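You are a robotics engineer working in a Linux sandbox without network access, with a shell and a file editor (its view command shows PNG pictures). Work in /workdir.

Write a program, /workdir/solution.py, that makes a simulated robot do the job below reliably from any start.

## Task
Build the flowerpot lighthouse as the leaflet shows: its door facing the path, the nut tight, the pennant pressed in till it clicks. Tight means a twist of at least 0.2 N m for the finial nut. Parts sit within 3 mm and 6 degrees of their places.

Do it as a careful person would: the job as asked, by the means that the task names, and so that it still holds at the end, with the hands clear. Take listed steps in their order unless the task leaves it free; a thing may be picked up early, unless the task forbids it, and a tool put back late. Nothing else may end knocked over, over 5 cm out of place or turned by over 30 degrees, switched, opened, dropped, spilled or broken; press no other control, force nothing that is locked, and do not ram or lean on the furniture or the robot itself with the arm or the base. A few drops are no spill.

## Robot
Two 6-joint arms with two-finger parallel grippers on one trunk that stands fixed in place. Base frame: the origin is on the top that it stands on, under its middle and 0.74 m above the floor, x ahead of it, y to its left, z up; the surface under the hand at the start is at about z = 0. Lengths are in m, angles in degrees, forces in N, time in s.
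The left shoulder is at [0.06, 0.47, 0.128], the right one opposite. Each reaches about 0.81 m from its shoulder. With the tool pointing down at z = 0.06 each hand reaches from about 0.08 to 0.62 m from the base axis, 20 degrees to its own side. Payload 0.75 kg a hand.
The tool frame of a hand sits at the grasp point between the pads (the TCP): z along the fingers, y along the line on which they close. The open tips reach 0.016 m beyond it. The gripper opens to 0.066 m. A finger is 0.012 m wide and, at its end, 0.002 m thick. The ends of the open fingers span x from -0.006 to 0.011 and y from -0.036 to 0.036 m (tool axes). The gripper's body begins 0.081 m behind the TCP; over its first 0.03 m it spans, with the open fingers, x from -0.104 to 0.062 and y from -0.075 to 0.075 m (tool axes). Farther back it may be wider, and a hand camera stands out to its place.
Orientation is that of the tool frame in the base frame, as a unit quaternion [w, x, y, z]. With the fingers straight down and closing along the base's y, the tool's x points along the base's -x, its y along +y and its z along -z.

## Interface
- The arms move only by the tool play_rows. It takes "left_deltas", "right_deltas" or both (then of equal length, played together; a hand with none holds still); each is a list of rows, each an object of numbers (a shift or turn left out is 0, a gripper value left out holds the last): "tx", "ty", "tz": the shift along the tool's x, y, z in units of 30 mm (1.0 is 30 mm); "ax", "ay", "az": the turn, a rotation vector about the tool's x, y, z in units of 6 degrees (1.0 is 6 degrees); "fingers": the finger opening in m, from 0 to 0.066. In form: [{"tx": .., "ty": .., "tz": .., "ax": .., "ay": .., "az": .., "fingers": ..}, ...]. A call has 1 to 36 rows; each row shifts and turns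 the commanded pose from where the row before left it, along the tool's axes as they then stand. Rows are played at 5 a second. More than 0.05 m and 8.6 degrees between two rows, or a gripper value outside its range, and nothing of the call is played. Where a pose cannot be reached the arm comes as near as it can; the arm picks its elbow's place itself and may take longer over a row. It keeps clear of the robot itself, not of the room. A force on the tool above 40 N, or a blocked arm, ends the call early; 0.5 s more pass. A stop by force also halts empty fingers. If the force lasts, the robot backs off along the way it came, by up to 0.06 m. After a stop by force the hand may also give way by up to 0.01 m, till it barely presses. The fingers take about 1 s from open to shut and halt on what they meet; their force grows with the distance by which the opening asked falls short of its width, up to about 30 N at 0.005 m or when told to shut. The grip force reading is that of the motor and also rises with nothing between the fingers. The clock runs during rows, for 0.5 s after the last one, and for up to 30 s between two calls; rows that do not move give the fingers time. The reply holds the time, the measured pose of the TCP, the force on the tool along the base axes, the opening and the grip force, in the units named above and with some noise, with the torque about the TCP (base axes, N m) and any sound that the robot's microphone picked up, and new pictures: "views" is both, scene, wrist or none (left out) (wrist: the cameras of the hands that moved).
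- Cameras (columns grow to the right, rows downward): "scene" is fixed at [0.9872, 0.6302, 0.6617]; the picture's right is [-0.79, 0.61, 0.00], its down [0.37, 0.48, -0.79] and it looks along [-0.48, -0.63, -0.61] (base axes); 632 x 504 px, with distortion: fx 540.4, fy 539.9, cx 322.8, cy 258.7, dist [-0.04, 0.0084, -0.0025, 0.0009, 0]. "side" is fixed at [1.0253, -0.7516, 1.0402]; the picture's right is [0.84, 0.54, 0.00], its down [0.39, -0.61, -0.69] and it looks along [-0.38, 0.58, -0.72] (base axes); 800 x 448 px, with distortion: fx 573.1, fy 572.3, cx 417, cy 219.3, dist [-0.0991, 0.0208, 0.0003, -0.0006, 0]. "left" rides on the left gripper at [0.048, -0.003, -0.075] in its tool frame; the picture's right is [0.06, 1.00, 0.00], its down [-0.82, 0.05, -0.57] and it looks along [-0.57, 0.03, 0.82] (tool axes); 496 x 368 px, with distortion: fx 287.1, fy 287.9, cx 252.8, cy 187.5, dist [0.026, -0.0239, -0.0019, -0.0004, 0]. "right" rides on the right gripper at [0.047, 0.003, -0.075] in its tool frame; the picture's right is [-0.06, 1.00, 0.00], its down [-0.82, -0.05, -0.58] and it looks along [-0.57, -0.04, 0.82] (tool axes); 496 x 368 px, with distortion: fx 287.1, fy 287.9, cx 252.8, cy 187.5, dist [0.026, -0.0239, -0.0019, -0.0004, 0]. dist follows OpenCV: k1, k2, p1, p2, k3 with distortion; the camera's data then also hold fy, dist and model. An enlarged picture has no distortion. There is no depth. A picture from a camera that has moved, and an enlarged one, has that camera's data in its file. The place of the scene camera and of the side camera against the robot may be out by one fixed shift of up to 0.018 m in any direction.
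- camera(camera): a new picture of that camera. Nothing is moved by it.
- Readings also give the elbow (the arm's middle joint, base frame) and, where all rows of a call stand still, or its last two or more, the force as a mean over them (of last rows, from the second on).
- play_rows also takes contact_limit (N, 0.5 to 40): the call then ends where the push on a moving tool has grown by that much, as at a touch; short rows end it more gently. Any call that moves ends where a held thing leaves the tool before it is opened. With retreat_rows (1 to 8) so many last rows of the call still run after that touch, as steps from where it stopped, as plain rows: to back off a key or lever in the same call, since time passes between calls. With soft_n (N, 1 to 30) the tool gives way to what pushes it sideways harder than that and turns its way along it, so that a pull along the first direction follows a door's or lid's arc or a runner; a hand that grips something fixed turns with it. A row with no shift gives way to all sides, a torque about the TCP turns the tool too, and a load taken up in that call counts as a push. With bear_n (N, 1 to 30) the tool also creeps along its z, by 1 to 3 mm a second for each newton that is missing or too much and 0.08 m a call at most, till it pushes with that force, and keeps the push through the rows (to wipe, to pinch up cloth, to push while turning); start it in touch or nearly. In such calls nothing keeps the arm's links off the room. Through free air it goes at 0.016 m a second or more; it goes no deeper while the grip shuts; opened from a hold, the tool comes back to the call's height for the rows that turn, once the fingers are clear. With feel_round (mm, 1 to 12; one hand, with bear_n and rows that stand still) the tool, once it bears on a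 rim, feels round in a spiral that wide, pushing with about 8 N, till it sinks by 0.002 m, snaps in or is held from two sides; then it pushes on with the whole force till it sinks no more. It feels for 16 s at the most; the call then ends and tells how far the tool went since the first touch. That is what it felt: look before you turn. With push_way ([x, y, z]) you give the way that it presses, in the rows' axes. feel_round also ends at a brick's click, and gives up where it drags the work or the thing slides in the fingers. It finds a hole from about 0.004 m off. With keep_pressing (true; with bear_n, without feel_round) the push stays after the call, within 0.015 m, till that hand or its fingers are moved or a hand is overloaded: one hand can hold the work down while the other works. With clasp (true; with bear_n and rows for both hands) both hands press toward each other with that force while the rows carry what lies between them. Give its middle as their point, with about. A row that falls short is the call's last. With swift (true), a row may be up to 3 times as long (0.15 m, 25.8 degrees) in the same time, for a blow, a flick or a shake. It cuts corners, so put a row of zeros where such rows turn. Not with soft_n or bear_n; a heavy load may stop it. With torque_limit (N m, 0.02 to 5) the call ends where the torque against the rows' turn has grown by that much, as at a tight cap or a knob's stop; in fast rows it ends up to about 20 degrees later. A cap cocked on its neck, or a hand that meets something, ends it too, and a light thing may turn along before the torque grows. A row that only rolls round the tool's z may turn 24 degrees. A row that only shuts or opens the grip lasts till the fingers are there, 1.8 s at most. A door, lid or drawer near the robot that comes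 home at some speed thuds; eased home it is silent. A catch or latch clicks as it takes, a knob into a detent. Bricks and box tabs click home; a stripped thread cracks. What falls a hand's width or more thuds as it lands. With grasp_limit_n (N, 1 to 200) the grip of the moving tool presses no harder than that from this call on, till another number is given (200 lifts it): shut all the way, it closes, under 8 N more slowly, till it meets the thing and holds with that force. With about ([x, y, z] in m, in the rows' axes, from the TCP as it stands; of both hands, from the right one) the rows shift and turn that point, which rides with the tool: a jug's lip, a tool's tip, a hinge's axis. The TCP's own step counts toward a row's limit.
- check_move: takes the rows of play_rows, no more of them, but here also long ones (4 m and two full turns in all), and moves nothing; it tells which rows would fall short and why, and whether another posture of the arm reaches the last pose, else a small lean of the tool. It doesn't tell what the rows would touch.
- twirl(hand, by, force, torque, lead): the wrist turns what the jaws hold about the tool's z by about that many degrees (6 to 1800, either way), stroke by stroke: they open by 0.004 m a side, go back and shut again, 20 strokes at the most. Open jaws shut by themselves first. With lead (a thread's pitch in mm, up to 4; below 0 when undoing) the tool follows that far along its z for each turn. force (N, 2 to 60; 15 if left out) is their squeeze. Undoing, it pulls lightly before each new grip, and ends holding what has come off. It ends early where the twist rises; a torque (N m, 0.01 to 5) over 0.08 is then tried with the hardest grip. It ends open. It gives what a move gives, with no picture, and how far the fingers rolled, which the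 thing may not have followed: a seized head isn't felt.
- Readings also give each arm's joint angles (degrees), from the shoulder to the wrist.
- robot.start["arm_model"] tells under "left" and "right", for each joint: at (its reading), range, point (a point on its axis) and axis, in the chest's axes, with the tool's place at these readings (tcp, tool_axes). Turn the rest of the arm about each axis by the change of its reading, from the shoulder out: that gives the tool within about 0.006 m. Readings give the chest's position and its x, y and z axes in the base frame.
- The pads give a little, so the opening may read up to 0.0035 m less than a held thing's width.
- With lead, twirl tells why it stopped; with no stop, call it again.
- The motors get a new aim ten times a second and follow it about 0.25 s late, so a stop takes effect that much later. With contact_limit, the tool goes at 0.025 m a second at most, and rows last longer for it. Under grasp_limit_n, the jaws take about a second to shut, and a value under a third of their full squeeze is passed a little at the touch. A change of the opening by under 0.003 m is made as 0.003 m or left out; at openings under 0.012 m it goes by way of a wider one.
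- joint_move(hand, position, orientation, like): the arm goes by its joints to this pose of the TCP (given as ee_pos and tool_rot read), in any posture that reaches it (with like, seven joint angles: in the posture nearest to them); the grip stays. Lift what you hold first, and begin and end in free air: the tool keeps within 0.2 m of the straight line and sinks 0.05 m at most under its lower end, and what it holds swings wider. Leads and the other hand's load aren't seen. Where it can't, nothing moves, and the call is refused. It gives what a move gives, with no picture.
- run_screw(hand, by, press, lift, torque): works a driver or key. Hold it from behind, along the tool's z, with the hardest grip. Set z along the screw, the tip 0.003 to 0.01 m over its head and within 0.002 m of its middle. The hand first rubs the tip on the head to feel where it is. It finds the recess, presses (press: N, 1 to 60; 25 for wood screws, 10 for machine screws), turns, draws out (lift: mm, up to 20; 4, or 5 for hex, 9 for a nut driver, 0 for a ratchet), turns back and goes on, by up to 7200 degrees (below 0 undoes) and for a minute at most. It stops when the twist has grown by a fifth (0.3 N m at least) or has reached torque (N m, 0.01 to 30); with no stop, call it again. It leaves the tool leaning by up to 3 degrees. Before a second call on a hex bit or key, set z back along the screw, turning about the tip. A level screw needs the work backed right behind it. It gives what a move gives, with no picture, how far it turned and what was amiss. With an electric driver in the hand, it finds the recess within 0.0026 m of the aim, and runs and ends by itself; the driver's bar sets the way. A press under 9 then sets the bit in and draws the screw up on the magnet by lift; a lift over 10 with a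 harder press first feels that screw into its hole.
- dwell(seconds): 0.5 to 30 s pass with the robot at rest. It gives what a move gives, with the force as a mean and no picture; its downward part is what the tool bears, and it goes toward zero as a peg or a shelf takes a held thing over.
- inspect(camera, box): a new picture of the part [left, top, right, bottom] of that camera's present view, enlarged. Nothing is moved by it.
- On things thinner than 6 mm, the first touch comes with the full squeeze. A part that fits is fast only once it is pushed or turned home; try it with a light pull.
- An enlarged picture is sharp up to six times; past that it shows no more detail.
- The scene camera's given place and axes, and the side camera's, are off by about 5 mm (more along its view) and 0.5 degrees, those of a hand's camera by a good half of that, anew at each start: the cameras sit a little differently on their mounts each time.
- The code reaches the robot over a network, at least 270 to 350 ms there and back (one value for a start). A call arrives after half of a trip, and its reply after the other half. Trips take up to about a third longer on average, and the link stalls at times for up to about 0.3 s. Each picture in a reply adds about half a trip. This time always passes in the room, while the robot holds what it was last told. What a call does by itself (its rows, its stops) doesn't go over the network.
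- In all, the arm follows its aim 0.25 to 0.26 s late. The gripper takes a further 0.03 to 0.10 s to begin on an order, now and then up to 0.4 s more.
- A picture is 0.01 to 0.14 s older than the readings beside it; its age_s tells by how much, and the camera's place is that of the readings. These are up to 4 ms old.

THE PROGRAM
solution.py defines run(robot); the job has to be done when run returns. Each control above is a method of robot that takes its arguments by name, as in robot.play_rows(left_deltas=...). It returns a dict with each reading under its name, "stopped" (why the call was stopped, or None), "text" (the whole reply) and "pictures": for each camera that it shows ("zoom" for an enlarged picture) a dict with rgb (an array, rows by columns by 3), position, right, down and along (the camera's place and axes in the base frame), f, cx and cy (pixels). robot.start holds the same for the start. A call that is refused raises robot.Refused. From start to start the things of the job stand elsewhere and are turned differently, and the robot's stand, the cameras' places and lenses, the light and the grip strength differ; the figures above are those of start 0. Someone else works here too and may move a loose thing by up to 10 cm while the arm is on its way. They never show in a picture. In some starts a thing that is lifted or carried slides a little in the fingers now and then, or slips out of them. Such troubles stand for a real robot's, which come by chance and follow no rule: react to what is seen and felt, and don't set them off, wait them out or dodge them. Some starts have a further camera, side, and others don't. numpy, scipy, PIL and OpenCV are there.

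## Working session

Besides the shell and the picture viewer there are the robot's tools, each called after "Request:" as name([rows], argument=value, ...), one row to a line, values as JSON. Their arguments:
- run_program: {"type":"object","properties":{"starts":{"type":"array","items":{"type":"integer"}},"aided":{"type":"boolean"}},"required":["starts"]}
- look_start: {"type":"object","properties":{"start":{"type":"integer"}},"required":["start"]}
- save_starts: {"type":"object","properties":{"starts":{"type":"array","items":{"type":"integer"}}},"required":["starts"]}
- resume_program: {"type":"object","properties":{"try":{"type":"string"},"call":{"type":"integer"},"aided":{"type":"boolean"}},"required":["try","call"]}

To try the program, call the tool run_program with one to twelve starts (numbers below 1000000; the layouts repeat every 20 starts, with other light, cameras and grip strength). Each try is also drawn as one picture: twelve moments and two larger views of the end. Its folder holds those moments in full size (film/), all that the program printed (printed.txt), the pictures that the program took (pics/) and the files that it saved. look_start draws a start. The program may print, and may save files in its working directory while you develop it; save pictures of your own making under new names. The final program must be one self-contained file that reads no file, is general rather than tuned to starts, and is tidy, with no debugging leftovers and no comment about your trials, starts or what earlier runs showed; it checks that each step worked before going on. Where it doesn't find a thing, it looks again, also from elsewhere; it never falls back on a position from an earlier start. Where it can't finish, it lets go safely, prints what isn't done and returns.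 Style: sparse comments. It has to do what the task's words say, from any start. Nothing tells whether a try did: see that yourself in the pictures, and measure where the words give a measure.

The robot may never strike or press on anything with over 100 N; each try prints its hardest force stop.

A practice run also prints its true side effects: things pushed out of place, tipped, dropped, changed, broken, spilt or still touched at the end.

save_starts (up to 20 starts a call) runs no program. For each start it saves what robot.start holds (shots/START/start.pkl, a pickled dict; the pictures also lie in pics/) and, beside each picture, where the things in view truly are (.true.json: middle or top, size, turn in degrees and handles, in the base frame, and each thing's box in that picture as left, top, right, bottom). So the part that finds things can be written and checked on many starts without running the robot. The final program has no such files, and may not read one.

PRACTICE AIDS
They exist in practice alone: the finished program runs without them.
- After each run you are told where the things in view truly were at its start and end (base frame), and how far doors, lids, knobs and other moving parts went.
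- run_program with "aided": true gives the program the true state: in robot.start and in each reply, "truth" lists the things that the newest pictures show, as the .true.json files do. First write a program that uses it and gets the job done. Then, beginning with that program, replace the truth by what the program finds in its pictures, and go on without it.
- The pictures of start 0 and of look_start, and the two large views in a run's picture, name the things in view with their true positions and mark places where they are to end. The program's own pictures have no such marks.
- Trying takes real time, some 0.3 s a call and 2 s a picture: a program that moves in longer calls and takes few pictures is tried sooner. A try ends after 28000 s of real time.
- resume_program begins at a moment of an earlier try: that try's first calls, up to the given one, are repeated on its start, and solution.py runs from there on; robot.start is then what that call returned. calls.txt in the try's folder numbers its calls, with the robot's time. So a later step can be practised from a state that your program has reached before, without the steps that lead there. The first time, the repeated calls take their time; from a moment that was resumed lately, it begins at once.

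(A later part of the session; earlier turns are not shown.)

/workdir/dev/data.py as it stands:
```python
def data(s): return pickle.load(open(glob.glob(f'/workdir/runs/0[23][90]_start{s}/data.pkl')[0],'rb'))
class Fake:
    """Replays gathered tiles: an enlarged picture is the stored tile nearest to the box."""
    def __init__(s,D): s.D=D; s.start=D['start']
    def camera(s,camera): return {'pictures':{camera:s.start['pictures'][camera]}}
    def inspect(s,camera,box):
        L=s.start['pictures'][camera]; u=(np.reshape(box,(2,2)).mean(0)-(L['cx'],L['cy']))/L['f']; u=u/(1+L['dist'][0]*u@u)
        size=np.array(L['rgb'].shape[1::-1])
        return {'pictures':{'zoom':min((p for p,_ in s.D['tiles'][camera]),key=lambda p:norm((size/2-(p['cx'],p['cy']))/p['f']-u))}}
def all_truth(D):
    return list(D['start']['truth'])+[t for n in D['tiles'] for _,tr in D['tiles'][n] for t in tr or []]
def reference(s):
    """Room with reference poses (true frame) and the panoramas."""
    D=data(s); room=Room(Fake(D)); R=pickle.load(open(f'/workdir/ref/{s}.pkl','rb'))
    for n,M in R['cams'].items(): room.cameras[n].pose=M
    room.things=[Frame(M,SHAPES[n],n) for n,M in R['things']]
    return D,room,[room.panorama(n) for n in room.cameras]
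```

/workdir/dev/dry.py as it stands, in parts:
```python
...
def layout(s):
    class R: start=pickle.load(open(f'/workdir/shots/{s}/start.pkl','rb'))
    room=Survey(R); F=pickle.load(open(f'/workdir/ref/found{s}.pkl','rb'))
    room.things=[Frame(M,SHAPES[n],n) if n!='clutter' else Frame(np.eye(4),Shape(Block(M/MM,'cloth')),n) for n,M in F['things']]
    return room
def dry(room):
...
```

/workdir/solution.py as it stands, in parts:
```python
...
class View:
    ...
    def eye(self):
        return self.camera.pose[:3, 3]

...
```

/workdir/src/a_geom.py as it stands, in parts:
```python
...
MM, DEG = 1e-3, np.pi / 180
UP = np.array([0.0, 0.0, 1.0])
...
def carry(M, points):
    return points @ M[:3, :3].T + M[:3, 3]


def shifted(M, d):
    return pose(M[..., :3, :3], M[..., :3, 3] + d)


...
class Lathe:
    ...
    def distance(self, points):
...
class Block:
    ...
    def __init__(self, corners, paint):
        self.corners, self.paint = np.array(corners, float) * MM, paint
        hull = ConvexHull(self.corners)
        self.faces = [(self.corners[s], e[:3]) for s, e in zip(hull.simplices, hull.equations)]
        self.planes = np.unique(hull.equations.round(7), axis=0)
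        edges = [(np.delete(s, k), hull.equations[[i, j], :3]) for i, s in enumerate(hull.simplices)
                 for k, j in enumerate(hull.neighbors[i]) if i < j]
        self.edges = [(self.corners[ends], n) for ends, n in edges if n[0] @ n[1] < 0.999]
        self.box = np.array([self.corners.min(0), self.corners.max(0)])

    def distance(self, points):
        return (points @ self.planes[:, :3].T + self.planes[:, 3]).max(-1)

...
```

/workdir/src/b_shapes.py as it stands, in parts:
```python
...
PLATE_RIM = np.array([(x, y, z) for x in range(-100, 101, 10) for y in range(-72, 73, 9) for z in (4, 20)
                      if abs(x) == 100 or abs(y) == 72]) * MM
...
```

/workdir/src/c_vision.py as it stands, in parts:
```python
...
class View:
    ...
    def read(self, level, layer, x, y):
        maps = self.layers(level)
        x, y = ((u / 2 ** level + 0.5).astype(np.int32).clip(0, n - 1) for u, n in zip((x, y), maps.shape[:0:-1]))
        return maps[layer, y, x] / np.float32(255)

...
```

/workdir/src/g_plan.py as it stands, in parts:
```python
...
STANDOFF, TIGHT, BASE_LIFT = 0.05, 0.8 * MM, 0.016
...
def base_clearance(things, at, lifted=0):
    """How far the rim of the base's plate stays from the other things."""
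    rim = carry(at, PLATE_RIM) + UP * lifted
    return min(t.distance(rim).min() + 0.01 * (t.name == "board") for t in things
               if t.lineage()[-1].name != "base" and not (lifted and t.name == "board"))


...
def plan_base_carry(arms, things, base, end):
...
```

```bash
cd /workdir; cat src/h_job.py dev/harness.py dev/dry.py dev/top.py dev/load.py l.sh
```

```text
# ---------------------------------------------------------------- the job

ON_TABLE = np.r_[0.7 * MM, 0.7 * MM, 0.2 * MM, 0.05 * DEG, 0.05 * DEG, 0.3 * DEG]


class Builder:
    def __init__(self, room):
        self.room = room

    def pick(self, arm, part, grasp, turn, force=15):
        room, opening = self.room, grasp.opening(turn)
        room.travel(arm, arm.solve(backed(grasp.at(part.pose, turn))), opening)
        if room.observe(arm, part.middle, {part: spread(1.5, 2)}, 0.06)[part] < 0.4:
            raise Trouble(f"the {part.name} is not where it was")
        goal = grasp.at(part.pose, turn)
        arm.slide(shifted(backed(goal, 0.012), UP * 2 * MM))
        arm.settle(shifted(backed(goal, 0.012), UP * 2 * MM), 2 * MM, 3 * MM, 2 * DEG)
        arm.slide(goal)
        arm.settle(goal, 1.2 * MM, 1.5 * MM, 2 * DEG)
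        say("   at grasp", gap(goal, arm.hand.pose) / spread(1, 1))  # DEV
        arm.grip(0, force)
        say("   shut", arm.opening, grasp.span(turn), arm.force, PX[0].last[arm.name + "_gripper_force"])  # DEV
        if abs(arm.opening - grasp.span(turn)) > 6 * MM:
            raise Trouble(f"the {part.name} is not between the fingers")
        part.ride(arm.hand)
        arm.held = part
        part.local = shifted(part.local, -carry(part.local, part.shape.middle * UP) * [0, 1, 0])
        arm.slide(shifted(arm.hand.pose, UP * 0.045))

    def let_go(self, arm, opening):
        arm.grip(opening)
        arm.play([arm.aim] * 2)
        arm.held.ride(None)
        arm.held = None

    def insert(self, arm, part, turn, seat, depth, mouth):
        room, base = self.room, self.room.base

        def off():
            """Where the part's mouth is, from where it will be when the part is seated."""
            return carry(inv(base.pose) @ part.pose, UP * mouth) - seat - UP * mouth

        def raised(height):
            at = inv(base.pose) @ part.pose
            spin = np.round(yaw_of(at) / np.pi) * np.pi if part.name == "hut" else yaw_of(at)
            return base.pose @ pose(rz(spin), seat + UP * height) @ inv(part.local)

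        def look(sigma, wrist=False):
            point = carry(base.pose, seat + UP * (off()[2] + part.shape.middle[2] / 2))
            room.observe(arm, point, {part: sigma, base: ON_TABLE}, 0.06, wrist)
            say("   seen", (off() - UP * depth) / MM, tilt_of(part.pose) / DEG, TRUE(part.name))  # DEV

        room.travel(arm, arm.solve(base.pose @ pose(rz(turn), seat + UP * (depth + mouth + 0.02)) @ inv(part.local)))
        look(spread(1.5, 3), True)
        for _ in range(8):
            if off()[2] > depth + 10 * MM:
                arm.slide(raised(depth + 6 * MM))
            arm.settle(raised(depth + 4 * MM), 0.5 * MM, 2 * MM, 1.5 * DEG, carry(part.pose, UP * mouth))
            look(spread(0.5, 1))
            if norm(off()[:2]) > 1 * MM:
                continue
            arm.slide(raised(depth - 10 * MM), 4 * MM, learn=0)
            say("   lowered", (off() - UP * depth) / MM, arm.force)  # DEV
            look(spread(1, 2))
            if off()[2] < depth - 3 * MM or part.name in ("nut", "pennant"):
                break
            arm.slide(shifted(arm.hand.pose, UP * 5 * MM))
        else:
            raise Trouble(f"the {part.name} does not go in")
        if part.name in ("nut", "pennant"):
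            return
        if off()[2] > 12 * MM:
            arm.slide(raised(5 * MM), learn=0)
        arm.slide(raised(-3 * MM), 3 * MM, learn=0)
        say("   seat", off() / MM, arm.force)  # DEV

    def arc(self, arm, M, axis, opening, skip):
        """How far a hand pose can turn about an upright axis, clockwise (below zero) and back."""
        obstacles, ends = self.room.obstacles(arm, skip), []
        for step in (-4 * DEG, 4 * DEG):
            angle, before = 0, arm.chain.solve(M)
            while abs(angle) < 100 * DEG:
                q = arm.chain.solve(turned_about(M, rz(angle + step), axis))
                if (strain(q) > max(2.5, strain(before)) or np.abs(q - before).max() > 15 * DEG
                        or obstacles.clearance(arm, q, opening) < 2 * MM):
                    break
                angle, before = angle + step, q
            ends.append(angle)
        return ends

    def swivel(self, arm, M, axis, angle, sink=0, **how):
        """Turns the hand from a pose about an upright axis."""
        q, path = arm.q, []
        for t in eased(abs(angle) / (4 * DEG)):
            path.append(q := arm.chain.refine(shifted(turned_about(M, rz(angle * t), axis), -UP * sink * t), q))
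        arm.follow(path, **how)

    def steady(self, arm):
        """Holds the base down with shut fingertips."""
        room, options = self.room, []
        obstacles = room.obstacles(arm, other_arm=False)
        for x, y, side, lean in itertools.product(range(-80, 81, 20), (-56, -28, 0, 28, 56), (-20, 0, 20), (35, 45, 55)):
            point = carry(room.base.pose, np.array([x, y, 29]) * MM)
            M = leaning(point, arm.bearing(point) + side * DEG, lean * DEG) @ pose(p=-FINGER_TIP[1])
            if (cost := strain(q := arm.chain.solve(M))) < 4 and obstacles.clearance(arm, q, 0.004, None, 7 * MM) > 5 * MM:
                aside = abs(np.sin(arm.bearing(point) - arm.bearing(room.base.middle))) * 0.6
                options.append((cost + np.hypot(x, y) / 30 + aside * 20 + abs(side) / 40, M))
        M = min(options, key=lambda o: o[0])[1]
        room.travel(arm, arm.solve(shifted(backed(M, 0.02), UP * 0.02)), 0.004)
        room.observe(arm, M[:3, 3], {room.base: ON_TABLE}, 0.08)
        arm.slide(M)
        arm.settle(M, 2.5 * MM, 3 * MM, 3 * DEG)
        arm.slide(shifted(M, -UP * 8 * MM), 4 * MM, learn=0)
        arm.bear(-UP * 10)


# ================================================================ DEV harness
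import pickle,time,os,sys,traceback,glob
np.set_printoptions(precision=1,suppress=True,linewidth=200,legacy="1.25")
NAMES={'lighthouse base':'base','large tower pot':'large','medium tower pot':'medium','small tower pot':'small','wooden spacer':'spacer','gallery saucer':'saucer','lamp bead':'bead','lantern tube':'tube','lantern roof':'roof','toy hut':'hut','toy tree':'tree','finial nut':'nut','blue pennant':'pennant','ware board':'board','leaflet':'leaflet'}
class Proxy:
    def __init__(s,r,n=0): s.r,s.n,s.start,s.clock,s.truth,s.last=r,n,r.start,0,{},None; s.take(r.start)
    def take(s,rep):
        s.clock=rep.get('clock',s.clock); s.last=rep if 'left_moment' in rep else s.last
        if rep.get('truth'): s.truth=rep['truth']
    def __getattr__(s,k):
        f=getattr(s.r,k)
        if k=='Refused': return f
        def g(**kw):
            rep=f(**kw); s.n+=1; s.take(rep)
            snd=[l for l in rep.get('text','').split('\n') if 'sound' in l.lower() or 'heard' in l.lower()]
            if snd or rep.get('stopped'): say('   !!',snd,rep.get('stopped'))
            return rep
        return g
PX=[None]; LOGF=[None]; NPIC=[0]
def say(*a):
    if LOGF[0] is None: LOGF[0]=open('log.txt','a')
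    p=PX[0]; print('[%d %.0fs]'%((p.n,p.clock) if p else (0,0)),*a,file=LOGF[0],flush=True)
def dev_overlay(view,things,others=(),size=None):
    im=view.rgb[:,:,::-1].copy(); g=np.clip(110/im.mean(),1,2.2); im=(255*(im/255.)**(1/g**0.8)).astype(np.uint8)
    for t in things:
        p,n=view.outline(t,[*things,*others],120)
        for u in view.project(p): cv2.circle(im,tuple(int(x*16) for x in u),14,(0,255,0) if t.name!='finger' else (255,0,255),-1,cv2.LINE_AA,4)
    return cv2.resize(im,None,fx=400/im.shape[0],fy=400/im.shape[0],interpolation=cv2.INTER_AREA)
def dev_save(tag,views,things,others=()):
    os.makedirs('dbg',exist_ok=True); im=np.hstack([dev_overlay(v,things,others) for v in views]); NPIC[0]+=1
    name='%04d_%s'%(PX[0].n if PX[0] else NPIC[0],tag); cv2.putText(im,name,(4,16),0,0.55,(0,255,255),1,cv2.LINE_AA); cv2.imwrite('dbg/'+name+'.jpg',im)
def LOG(room,tag,arm,views,things,score,d):
    sc={t.name:round(float(s),2) for t,s in score.items()} if isinstance(score,dict) else round(float(score),2)
    say('  ',tag,arm.name if arm else '',sc,'moved',d/spread(1,1))
    dev_save(tag,views,list(dict.fromkeys([*things,*(room.named('base') if room else []),*(arm.fingers.values() if arm else [])])),room.things if room else ())
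def JOINTS(arm,aim,way,goal,learn):
    with open('joints.txt','a') as f: print(arm.sign,learn,int(arm.held is not None),*np.r_[aim,way,goal,arm.q,arm.aim,arm.force,arm.moment,arm.push].round(6),file=f)
class Pk(pickle.Pickler):
    def persistent_id(s,o):
        if isinstance(o,Proxy): return ('robot',)
        if isinstance(o,type) and globals().get(o.__name__) is o and o.__module__==Proxy.__module__: return ('class',o.__name__)
        if isinstance(o,Shape):
            for k,v in SHAPES.items():
                if v is o: return ('SHAPES',k)
            for k,v in LINKS.items():
                if v is o: return ('LINKS',k)
            for k,v in FINGERS.items():
                if v is o: return ('FINGERS',k)
            if o is PALM: return ('class','PALM')
class Up(pickle.Unpickler):
    def persistent_load(s,p): return PX[0] if p[0]=='robot' else globals()[p[1]] if p[0]=='class' else globals()[p[0]][p[1]]
def CHECK(state,label):
    with open('ck_%04d_%s.pkl'%(PX[0].n,label),'wb') as f: Pk(f,2).dump(state)
    say('== checkpoint',label)
def RESTORE(path):
    PX[0].n=int(os.path.basename(path)[3:7]); B=Up(open(path,'rb')).load()
    for a in B.room.arms: a.__dict__.setdefault('push',np.zeros(3))
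    return B
def true_things(T):
    out=[]
    for t in T:
        if t['name'] in NAMES and 'size' in t and not any(norm(np.array(t['centre'])-o.t['centre'])<1e-6 for o in out) and abs(t['centre'][1])<0.6:
            n=NAMES[t['name']]; s=SHAPES[n]; R=rz(t['yaw']*DEG); c=np.array(t['centre'],float)-UP*0.0005
            f=Frame(pose(R,c-R@s.middle),s,n); f.t=t; out.append(f)
    return out
def aided_survey(room):
    T=list(PX[0].start['truth'])
    for a in room.arms: room.travel(a,a.solve(leaning(a.shoulder*[1,1,0]+[0.27,0,0.3],0,10*DEG)),WIDE)
    wide=[]
    for p in((0.52,-0.28,0.02),(0.52,0,0.08),(0.52,0.27,0.02)):
        for n in room.cameras: wide.append(room.zoom(n,np.array(p),0.2)); T+=PX[0].truth
    th=room.things=true_things(T)
    big=room.named('base','board'); up=[t for t in th if t.t['tilt']==0 and t.name not in('tube','board','base','leaflet')]
    m0={c:c.pose for c in room.cameras.values()}|{t:t.pose for t in th}
    for c in room.cameras.values(): say('cam',locate(c,big+up,[v for v in wide if v.camera is c],spread(10,0.4),rounds=3,enough=0.6))
    fr={c:spread(15,0.6) for c in room.cameras.values()}|{t:np.r_[[1*MM]*2,.3*MM,1e-4,1e-4,1*DEG] for t in big+up}
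    fit(big+up,wide,fr,means=m0); fit(big+up,wide,fr,means=m0)
    for t in th:
        if t.t['tilt']>0:
            views=room.watch(np.array(t.t['centre']),0.05); best=None; cen=np.array(t.t['centre'])
            for a in np.arange(0,360,30)*DEG:
              for sp in ((0,) if t.name not in('pennant',) else (90,-90)):
                R=rot(np.array([np.cos(a),np.sin(a),0])*t.t['tilt']*DEG)@rz(t.t['yaw']*DEG if t.name!='pennant' else a+(sp+90)*DEG)
                t.pose=pose(R,cen-R@t.shape.middle); hunt(t,[t],views,spread(2,8),th,200); fit([t],views,{t:spread(2,8)},th); s=match(t,views,th)[0]
                if best is None or s>best[0]: best=s,t.pose
            t.pose=best[1]
    say('things',[(t.name,round(match(t,wide,th)[0],2)) for t in th]); dev_save('survey',wide[:3],th); dev_save('survey2',wide[3:],th)
def TRUE(name):
    T=[t for t in PX[0].truth if NAMES.get(t['name'])==name and 'size' in t]
    return [(np.array(t['centre'])*1000,t['yaw'],t['tilt']) for t in T]
def run(robot):
    PX[0]=Proxy(robot); t0=time.process_time()
    try: dev_main(PX[0])
    except Exception: say(traceback.format_exc()); print(traceback.format_exc()[-600:])
    print('cpu',time.process_time()-t0)
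def SURVEYED(room,views):
    say('surveyed',[(t.name,round(quality(t,views,room.things),2),round(tilt_of(t.pose)/DEG)) for t in room.things],'lost',[t.name for t in room.lost])
    if PX[0] and len(views)<3:
        os.makedirs('dbg',exist_ok=True)
        for k,v in enumerate(views):
            im=v.rgb[:,:,::-1].copy()
            for t in room.things:
                for u in v.project(v.outline(t,room.things)[0]): cv2.circle(im,tuple(int(x) for x in u),1,(0,255,0),-1)
            cv2.imwrite('dbg/%04d_survey%d.jpg'%(PX[0].n,k),im)
exec(open('/workdir/dev/load.py').read()); exec(open('/workdir/dev/data.py').read())
def layout(s):
    class R: start=pickle.load(open(f'/workdir/shots/{s}/start.pkl','rb'))
    room=Survey(R); F=pickle.load(open(f'/workdir/ref/found{s}.pkl','rb'))
    room.things=[Frame(M,SHAPES[n],n) if n!='clutter' else Frame(np.eye(4),Shape(Block(M/MM,'cloth')),n) for n,M in F['things']]
    return room
def dry(room):
    txt=''; tot=0; done=[]
    pool=list(room.things); todo=[]
    for st in STEPS: todo.append((st,[t for t in pool if t.name==st.name][0])); pool.remove(todo[-1][1])
    for k,(st,part) in enumerate(todo):
        t0=time.process_time(); b=room.base
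        for _ in range(3*(k==0)):
            c=plan_base(room.arms,room.things,b,todo[k:])
            if not c: break
            txt+=' MOVE(%s%.1f %s %d)'%(c.arm.name[0].upper(),c.cost,((c.end.at-b.pose)[:2,3]*1000).round().astype(int),round(wrap(yaw_of(c.end.at)-yaw_of(b.pose))/DEG)); b.pose=c.end.at
        if k==0: txt+=' %s'%np.array([a.reach(b.pose) for a in room.arms])
        P=plan_part(room.arms,room.things,part,seat_place(room.things,part,room.base.pose,st))
        txt+=' %s:'%st.name[:3]+('+'.join('%s%.1f'%(c.arm.name[0].upper(),c.cost) for c in P) or 'NONE')+('(%.0fs)'%(time.process_time()-t0) if time.process_time()-t0>8 else '')
        part.pose=room.base.pose@pose(p=st.seat); part.ride(room.base)
    return txt
if __name__=='__main__':
    for s in map(int,sys.argv[1:]):
        room=layout(s); b=room.base
        print(s,b.pose[:2,3],round(yaw_of(b.pose)/DEG),np.array([a.reach(b.pose) for a in room.arms]),dry(room),flush=True)
__name__='x'; exec(open('/workdir/dev/dry.py').read())
COL=dict(base=(60,150,60),board=(140,200,230),leaflet=(230,230,230),rack=(60,90,140),clutter=(0,200,220),large=(255,255,255),medium=(40,40,200),small=(220,220,220),hut=(200,80,0),tree=(0,90,0),bead=(0,220,255),nut=(0,140,180),pennant=(255,0,0),roof=(0,0,255),saucer=(20,20,20),tube=(255,255,0),spacer=(180,230,250))
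def top(room,label=''):
    im=np.full((230,470,3),(190,150,110),np.uint8); px=lambda p:np.c_[(0.6-p[:,1])*400,(0.78-p[:,0])*400].astype(np.int32)
    for t in sorted(room.things,key=lambda t:t.name!='board'):
        for s in t.shape.solids[::1 if t.name=='base' else -1]:
            p=carry(t.pose,s.corners if isinstance(s,Block) else np.vstack([r[0] for r in s.skin(0.003)])); h=cv2.convexHull(px(p)); cv2.fillPoly(im,[h],COL[t.name] if t.name!='base' or isinstance(s,Block) else (255,255,255)); cv2.polylines(im,[h],True,(0,0,0)) if t.name!='base' else 0
    cv2.circle(im,tuple(px(carry(room.base.pose,FITTINGS))[1].tolist()),2,(0,0,0),-1); cv2.putText(im,label,(4,16),0,0.6,(0,0,0),2); return im
ims=[top(layout(int(s)),s) for s in sys.argv[1:]]
while len(ims)%4: ims.append(ims[0]*0)
cv2.imwrite('/tmp/m.png',np.vstack([np.hstack(ims[k:k+4]) for k in range(0,len(ims),4)]))
import os,glob
os.environ['OMP_NUM_THREADS']=os.environ['OPENBLAS_NUM_THREADS']='1'
for _f in sorted(glob.glob('/workdir/src/*.py'))+['/workdir/dev/harness.py','/workdir/dev/tools.py']: exec(compile(open(_f).read(),_f,'exec'))
LOGF[0]=sys.stdout
def offline(path):
    class R: start={}
    PX[0]=Proxy(R()); return RESTORE(path)
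#!/bin/bash
# l.sh run [grep -v pattern] : compact log
grep -v "checkp" /workdir/runs/$1*/log.txt | grep -v "${2:-observe}" | sed 's/array//g; s/[()]//g; s/  */ /g; s/\[ /[/g; s/ \]/]/g; s/\(\.[0-9][0-9]\)[0-9]\{4,\}/\1/g; s/\.,/,/g; s/\.0,/,/g' | cut -c1-${3:-170}
```

```bash
cd /workdir; (python3 dev/dry.py 0 1 2 3 4 5 6 7 8 9 > /tmp/dryA.txt 2>&1 &) ; (python3 dev/dry.py 10 11 12 13 14 15 16 17 18 19 > /tmp/dryB.txt 2>&1 &); python3 dev/top.py $(seq 0 19)
```

```text
(no output)
```

View /tmp/m.png

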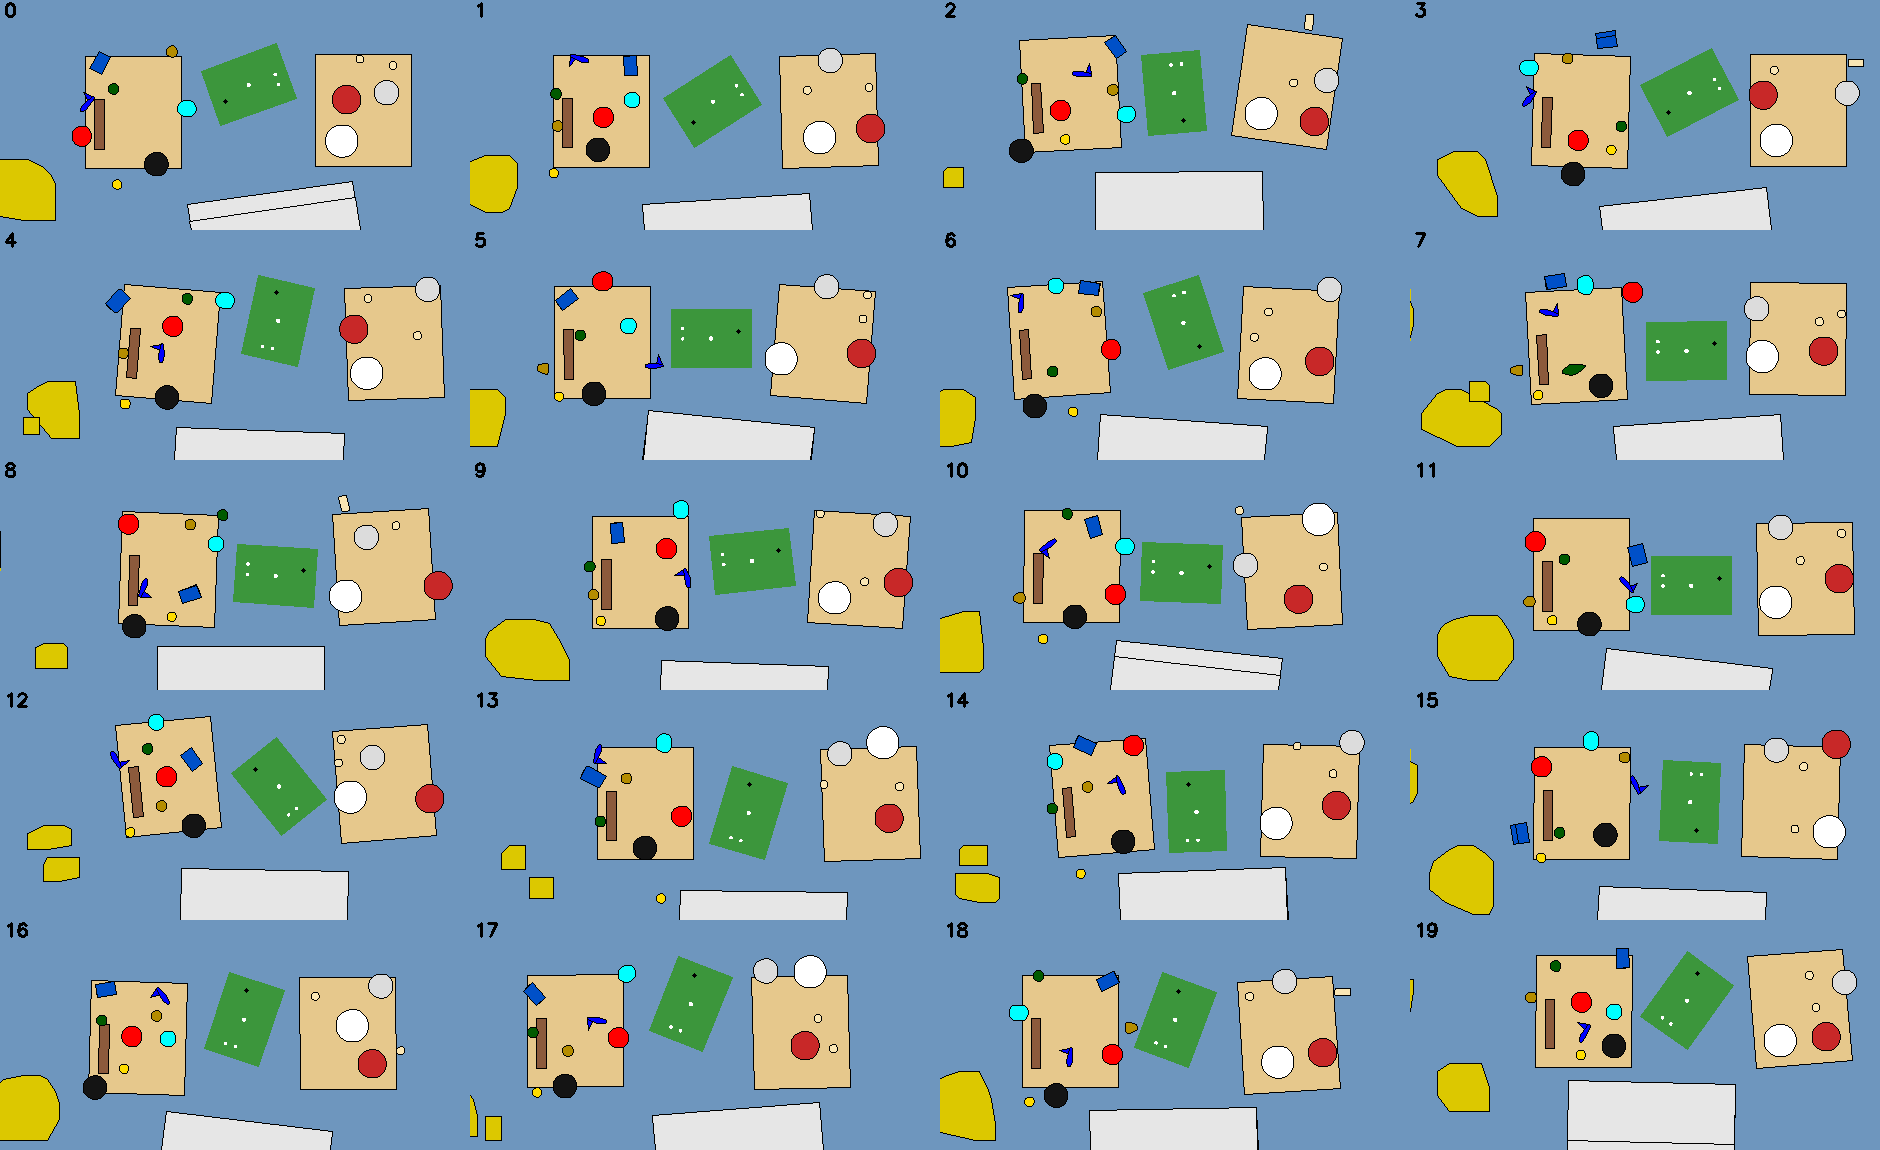

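```bash
sleep 420; cat /tmp/dryA.txt /tmp/dryB.txt
```

```text
0 [ 0.57 -0.02] -70 [0.71 0.68]  MOVE(R0.5 [-120  -30] 80) [0.65 0.57] tre:L0.6(19s) hut:L1.7 lar:R2.7 spa:R0.5 med:R0.8 spa:R0.3 sma:R0.5 sau:L0.8 bea:L1.0 tub:L0.4 roo:L0.3 nut:L0.4 pen:L0.6
1 [ 0.53 -0.01] -57 [0.67 0.66]  [0.67 0.66] tre:L0.1 hut:L2.0+R8.5 lar:R2.1 spa:R0.7 med:R0.9 spa:R0.6 sma:R0.8 sau:L0.9 bea:L1.4 tub:L0.6 roo:L0.7 nut:L0.9 pen:L3.9
2 [0.55 0.01] 5 [0.67 0.69]  [0.67 0.69] tre:L0.2 hut:NONE lar:R3.5 spa:R3.0 med:R1.6 spa:R0.9 sma:R1.0 sau:L0.7 bea:L1.1 tub:L0.5 roo:L0.7 nut:L0.9 pen:L1.6
3 [ 0.55 -0.1 ] -62 [0.75 0.61]  [0.75 0.61] tre:L0.3 hut:NONE lar:R1.9 spa:R0.5 med:R0.7 spa:R1.1 sma:R0.5 sau:L6.0 bea:L7.5 tub:L2.8 roo:NONE nut:L0.9+L5.9 pen:NONE
4 [ 0.55 -0.1 ] 168 [0.75 0.62]  [0.75 0.62] tre:L0.4+R0.6 hut:L5.6 lar:R1.6 spa:R0.6 med:R0.7 spa:R0.4 sma:R0.7 sau:R2.8 bea:L4.0 tub:L3.0 roo:NONE nut:NONE pen:L2.9
5 [ 0.51 -0.  ] 90 [0.65 0.65]  [0.65 0.65] tre:L0.3+R0.2 hut:L0.4 lar:R2.3 spa:R0.8 med:R0.8 spa:R0.5 sma:R0.5 sau:L0.9 bea:L1.0 tub:L0.6 roo:L0.2 nut:L0.3 pen:L1.7
6 [ 0.55 -0.01] 18 [0.68 0.67]  [0.68 0.67] tre:L0.2 hut:L0.3+L1.1 lar:R2.6 spa:R0.9 med:R1.3 spa:R0.7 sma:R0.6 sau:L1.4 bea:L1.3 tub:L0.7 roo:L0.4 nut:L0.9 pen:L1.2
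7 [ 0.48 -0.09] 91 [0.7  0.56]  [0.7  0.56] tre:L0.9+R0.2 hut:L0.6 lar:R1.6 spa:R0.3 med:R0.6 spa:R0.3 sma:R0.5 sau:L0.8 bea:L1.2 tub:L0.5 roo:L2.8 nut:L0.8 pen:L1.7
8 [ 0.49 -0.09] 86 [0.71 0.57]  [0.71 0.57] tre:L1.2+R0.1 hut:L2.3 lar:R1.6 spa:R2.3 med:R0.5 spa:R0.4 sma:R0.6 sau:L1.9 bea:L2.1 tub:L1.6 roo:L1.0 nut:L2.4 pen:NONE(12s)
9 [ 0.53 -0.11] 96 [0.74 0.59]  [0.74 0.59] tre:L0.3+R0.1 hut:L0.8 lar:R1.7 spa:R0.4 med:R0.6 spa:R0.4 sma:R0.5 sau:R0.9 bea:L4.4 tub:L4.3 roo:NONE nut:NONE pen:L3.5
10 [ 0.5 -0. ] 88 [0.65 0.64]  MOVE(R1.8 [-45  15] -80) [0.6  0.62] tre:L1.1(14s) hut:L1.0 lar:R2.1 spa:R1.7 med:R1.0 spa:R0.5 sma:R0.6 sau:L0.9 bea:L0.6 tub:L0.3 roo:L0.5 nut:L0.3 pen:L1.3
11 [ 0.47 -0.1 ] 90 [0.7  0.55]  [0.7  0.55] tre:L0.1+R0.1 hut:L0.7 lar:R1.6 spa:R0.3 med:R0.5 spa:R0.3 sma:R0.4 sau:L0.9 bea:L1.3 tub:L0.9 roo:L0.9 nut:L0.5 pen:L2.8
12 [ 0.54 -0.1 ] -141 [0.74 0.61]  [0.74 0.61] tre:L0.7 hut:NONE lar:R1.6 spa:R0.5 med:R0.6 spa:R0.4 sma:R0.6 sau:NONE bea:L4.3 tub:L5.8 roo:NONE nut:NONE pen:NONE(12s)
13 [ 0.47 -0.1 ] 164 [0.7  0.56]  [0.7  0.56] tre:L1.0 hut:L0.7 lar:R1.8 spa:R0.3 med:R0.5 spa:R0.3 sma:R0.4 sau:L0.8 bea:L1.3 tub:L0.6 roo:L1.7 nut:L1.6 pen:L2.5
14 [ 0.48 -0.04] -178 [0.66 0.6 ]  [0.66 0.6 ] tre:L0.3 hut:L0.3+L1.0 lar:R1.6 spa:R0.4 med:R0.6 spa:R0.4 sma:R0.4 sau:L1.0 bea:L1.1 tub:L0.6 roo:L0.8 nut:L0.8 pen:L2.5
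15 [ 0.5 -0.1] -3 [0.72 0.57]  [0.72 0.57] tre:L0.3 hut:L1.0+R1.0 lar:R1.7 spa:R0.4 med:R0.5 spa:R0.4 sma:R0.4 sau:R1.0 bea:L2.3 tub:L1.1 roo:L2.6 nut:L3.8 pen:NONE(10s)
16 [ 0.53 -0.01] 161 [0.67 0.66]  [0.67 0.66] tre:L1.0 hut:L0.3 lar:R2.7 spa:R0.6 med:R0.9 spa:R0.6 sma:R0.8 sau:L0.9 bea:L1.1 tub:L0.7 roo:L0.7 nut:L0.9 pen:L4.7
17 [0.57 0.05] 159 [0.66 0.73]  [0.66 0.73] tre:L1.2 hut:L0.3 lar:R5.5 spa:R3.2 med:R3.6 spa:R2.7 sma:R2.9 sau:L0.8 bea:L2.1 tub:L0.3 roo:L0.8 nut:L0.7 pen:L1.6
18 [0.53 0.01] 159 [0.66 0.67]  [0.66 0.67] tre:L0.9 hut:L0.7 lar:R2.6 spa:R1.1 med:R1.2 spa:R0.8 sma:R0.8 sau:L1.0 bea:L1.3 tub:L0.4 roo:L0.6 nut:NONE pen:L1.4
19 [ 0.58 -0.09] 144 [0.77 0.64]  [0.77 0.64] tre:L1.4+R0.3 hut:NONE lar:R1.9 spa:R0.6 med:R0.8 spa:R0.5 sma:R0.7 sau:NONE bea:NONE tub:NONE roo:NONE nut:NONE pen:L3.5
```

```bash
cd /workdir; cat > /tmp/dbg1.py <<'EOF'
__name__='x'; exec(open('/workdir/dev/dry.py').read())
for s in map(int,sys.argv[1:]):
    room=layout(s); b=room.base; here=b.pose
    print(s,'clear now',base_clearance(room.things,here),base_clearance(room.things,shifted(here,UP*BASE_LIFT),MM), [(t.name,round(t.distance(carry(here,PLATE_RIM)).min(),3)) for t in room.things if t is not b and t.distance(carry(here,PLATE_RIM)).min()<0.05])
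    for sh in ((-0.03,0),(-0.06,0),(-0.09,0),(-0.06,0.03)):
        at=shifted(here,np.r_[sh,0]); c=plan_base_carry(room.arms,room.things,b,at)
        print('  ',sh,round(base_clearance(room.things,at),3),c and (c.arm.name,round(c.cost,2)))
EOF
python3 /tmp/dbg1.py 3 9 12 19 2
```

```text
3 clear now 0.005002396256450465 0.02200223572500969 [('board', 0.028), ('board', 0.03), ('leaflet', 0.005), ('medium', 0.029)]
   (-0.03, 0) 0.005 ('right', 0.15)
   (-0.06, 0) 0.005 ('right', 0.15)
   (-0.09, 0) 0.005 ('right', 0.16)
   (-0.06, 0.03) 0.005 ('right', 0.16)
9 clear now 0.005313318856732373 0.02231314673134107 [('board', 0.036), ('leaflet', 0.005)]
   (-0.03, 0) 0.005 ('right', 0.16)
   (-0.06, 0) 0.005 ('right', 0.16)
   (-0.09, 0) 0.005 ('right', 0.17)
   (-0.06, 0.03) 0.005 ('right', 0.17)
12 clear now 0.005767855331325023 0.022325036593954878 [('board', 0.037), ('board', 0.029), ('leaflet', 0.006), ('large', 0.022)]
   (-0.03, 0) 0.006 ('right', 0.15)
   (-0.06, 0) 0.005 ('right', 0.15)
   (-0.09, 0) -0.0 ('right', 0.15)
   (-0.06, 0.03) 0.005 ('right', 0.16)
19 clear now 0.006032645785862379 0.023032096980434243 [('board', 0.021), ('board', 0.039), ('leaflet', 0.006), ('hut', 0.035), ('tube', 0.047)]
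   (-0.03, 0) 0.006 ('right', 0.17)
   (-0.06, 0) 0.006 ('right', 0.17)
   (-0.09, 0) -0.001 ('right', 0.17)
   (-0.06, 0.03) 0.006 ('right', 0.18)
2 clear now 0.0062089071451802095 0.023208507501283338 [('leaflet', 0.006), ('hut', 0.031), ('tube', 0.029)]
   (-0.03, 0) 0.006 ('left', 0.19)
   (-0.06, 0) 0.006 ('left', 0.19)
   (-0.09, 0) 0.004 ('left', 0.19)
   (-0.06, 0.03) 0.0 None
```

```bash
cd /workdir; python3 - <<'EOF'
import re
p='src/a_geom.py'; s=open(p).read()
s=s.replace("""        self.planes = np.unique(hull.equations.round(7), axis=0)
""","""        self.box = np.array([self.corners.min(0), self.corners.max(0)])
        sides = np.c_[np.vstack([-np.eye(3), np.eye(3)]), np.r_[self.box[0], -self.box[1]]]
        self.planes = np.unique(np.vstack([hull.equations, sides]).round(7), axis=0)
""").replace("""        self.edges = [(self.corners[ends], n) for ends, n in edges if n[0] @ n[1] < 0.999]
        self.box = np.array([self.corners.min(0), self.corners.max(0)])
""","""        self.edges = [(self.corners[ends], n) for ends, n in edges if n[0] @ n[1] < 0.999]
""")
open(p,'w').write(s)
EOF
(python3 dev/dry.py 0 1 2 3 4 5 6 7 8 9 > /tmp/dryA.txt 2>&1 &) ; python3 dev/dry.py 10 11 12 13 14 15 16 17 18 19 > /tmp/dryB.txt 2>&1; sleep 20; cat /tmp/dryA.txt /tmp/dryB.txt
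```

```text
0 [ 0.57 -0.02] -70 [0.71 0.68]  MOVE(R0.5 [-120  -30] 80) [0.65 0.57] tre:L0.6(19s) hut:L1.3 lar:R2.7 spa:R0.5 med:R0.7 spa:R0.3 sma:R0.5 sau:L0.8 bea:L1.0 tub:L0.4 roo:L0.3 nut:L0.4 pen:L0.6
1 [ 0.53 -0.01] -57 [0.67 0.66]  MOVE(R0.7 [-90  15] -80) [0.6  0.61] tre:L0.1(12s) hut:L0.2 lar:R2.0 spa:R0.5 med:R0.6 spa:R0.4 sma:R0.5 sau:L1.1 bea:L1.1 tub:L0.5 roo:L0.6 nut:L1.0 pen:L4.1
2 [0.55 0.01] 5 [0.67 0.69]  MOVE(L0.2 [-75   0] 0) [0.61 0.64] tre:L0.2(13s) hut:L0.6+L0.7 lar:R2.4 spa:R2.3 med:R0.8 spa:R0.5 sma:R0.7 sau:L0.6 bea:L0.6 tub:L0.3 roo:L0.6 nut:L0.8 pen:L1.5
3 [ 0.55 -0.1 ] -62 [0.75 0.61]  MOVE(R0.3 [-120   60] 60) [0.63 0.57] tre:L0.1(15s) hut:NONE lar:R1.6 spa:R0.4 med:R0.6 spa:R1.3 sma:R0.4 sau:L0.7 bea:L0.9 tub:L0.4 roo:L0.6 nut:L0.8 pen:NONE(9s)
4 [ 0.55 -0.1 ] 168 [0.75 0.62]  MOVE(R0.2 [-120   75] 10) [0.62 0.58] tre:L0.2(8s) hut:L0.4 lar:R1.6 spa:R0.5 med:R0.6 spa:R0.4 sma:R0.5 sau:L0.9 bea:L1.4 tub:L0.3 roo:L0.6 nut:L0.9 pen:L1.5
5 [ 0.51 -0.  ] 90 [0.65 0.65]  MOVE(R0.9 [-60   0] 100) [0.61 0.61] tre:L0.2(9s) hut:L0.3 lar:R1.7 spa:R0.5 med:R0.6 spa:R0.4 sma:R0.4 sau:L1.0 bea:L0.6 tub:L0.5 roo:L0.2 nut:L0.3 pen:L2.9
6 [ 0.55 -0.01] 18 [0.68 0.67]  MOVE(R0.8 [-105   15] 100) [0.6  0.61] tre:L2.2(15s) hut:L0.2 lar:R1.5 spa:R0.5 med:R0.6 spa:R0.4 sma:R0.4 sau:L1.3 bea:L0.6 tub:L0.3 roo:L0.2 nut:L0.9 pen:L1.3
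7 [ 0.48 -0.09] 91 [0.7  0.56]  MOVE(R0.3 [-45  60] 90) [0.62 0.58] tre:L6.0(13s) hut:L1.6 lar:R1.8 spa:R0.5 med:R0.6 spa:R0.4 sma:R0.5 sau:L1.0 bea:L1.0 tub:L0.3 roo:L0.7 nut:L0.7 pen:L1.7
8 [ 0.49 -0.09] 86 [0.71 0.57]  MOVE(R0.4 [-45  45] 100) [0.64 0.57] tre:L1.2 hut:L0.3 lar:R1.7 spa:R2.2 med:R0.5 spa:R0.4 sma:R0.6 sau:L1.0 bea:L0.9 tub:L0.5 roo:L0.7 nut:L0.9 pen:NONE(13s)
9 [ 0.53 -0.11] 96 [0.74 0.59]  MOVE(R0.2 [-120   60] 80) [0.62 0.55] tre:L0.3(8s) hut:L0.3 lar:R1.7 spa:R0.3 med:R0.5 spa:R0.3 sma:R0.4 sau:L1.0 bea:L0.7 tub:L0.6 roo:L0.5 nut:L0.8 pen:L2.6
10 [ 0.5 -0. ] 88 [0.65 0.64]  MOVE(R0.4 [-45   0] 70) [0.62 0.61] tre:L0.4(14s) hut:L0.4 lar:R2.7 spa:R0.4 med:R0.7 spa:R0.4 sma:R0.6 sau:L0.9 bea:L0.7 tub:L0.3 roo:L0.6 nut:L0.3 pen:L1.9
11 [ 0.47 -0.1 ] 90 [0.7  0.55]  MOVE(R0.2 [-75   0] -10) [0.66 0.49] tre:L0.2+R0.1(19s) hut:L0.8 lar:R1.7 spa:R0.3 med:R0.5 spa:R0.2 sma:R0.4 sau:L1.0 bea:L1.0 tub:L0.4 roo:L0.7 nut:L0.3 pen:L2.6
12 [ 0.54 -0.1 ] -141 [0.74 0.61]  MOVE(R0.3 [-60  15] -70) [0.69 0.57] tre:L2.7(13s) hut:L0.3 lar:R1.7 spa:R0.4 med:R0.6 spa:R0.3 sma:R0.5 sau:L1.1 bea:L1.3 tub:L0.8 roo:L1.4 nut:L1.1 pen:NONE(13s)
13 [ 0.47 -0.1 ] 164 [0.7  0.56]  MOVE(R0.2 [-60  45] 20) [0.63 0.55] tre:L0.2 hut:L0.3 lar:R1.6 spa:R0.3 med:R0.5 spa:R0.3 sma:R0.4 sau:L0.9 bea:L0.9 tub:L0.4 roo:L0.6 nut:L0.9 pen:L2.4
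14 [ 0.48 -0.04] -178 [0.66 0.6 ]  MOVE(R0.2 [0 0] -20) [0.66 0.6 ] tre:L0.5(10s) hut:L0.3 lar:R1.5 spa:R0.4 med:R0.6 spa:R0.4 sma:R0.4 sau:L1.0 bea:L1.1 tub:L0.6 roo:L0.8 nut:L0.8 pen:L2.5
15 [ 0.5 -0.1] -3 [0.72 0.57]  MOVE(R0.2 [-90  60] 10) [0.62 0.55] tre:L0.2(16s) hut:L0.9+L0.4 lar:R1.6 spa:R0.4 med:R0.5 spa:R0.3 sma:R0.4 sau:L1.0 bea:L0.6 tub:L0.3 roo:L0.6 nut:L0.7 pen:NONE(11s)
16 [ 0.53 -0.01] 161 [0.67 0.66]  MOVE(R0.2 [-105   15] 30) [0.59 0.6 ] tre:L0.2(10s) hut:L0.3 lar:R1.8 spa:R0.4 med:R0.6 spa:R0.3 sma:R0.5 sau:L1.2 bea:L0.6 tub:L0.4 roo:L0.6 nut:L0.8 pen:L4.7
17 [0.57 0.05] 159 [0.66 0.73]  MOVE(L0.3 [-120  -45] 30) [0.61 0.61] tre:L0.3(9s) hut:L0.3 lar:R2.3 spa:R0.5 med:R0.7 spa:R0.4 sma:R0.5 sau:L1.0 bea:L1.3 tub:L0.3 roo:L0.6 nut:L0.8 pen:L1.6
18 [0.53 0.01] 159 [0.66 0.67]  MOVE(L0.3 [-90 -15] 30) [0.61 0.6 ] tre:L0.2 hut:L0.3 lar:R1.6 spa:R1.3 med:R0.6 spa:R0.3 sma:R0.4 sau:L0.8 bea:L0.7 tub:L0.3 roo:L0.6 nut:L5.2 pen:L1.5
19 [ 0.58 -0.09] 144 [0.77 0.64]  MOVE(R0.2 [-75  45] 40) [0.68 0.61] tre:L0.5(10s) hut:NONE lar:R1.7 spa:R0.5 med:R0.6 spa:R0.4 sma:R0.6 sau:L1.6 bea:L1.6 tub:L0.7 roo:L1.2 nut:L1.0 pen:L1.7
```

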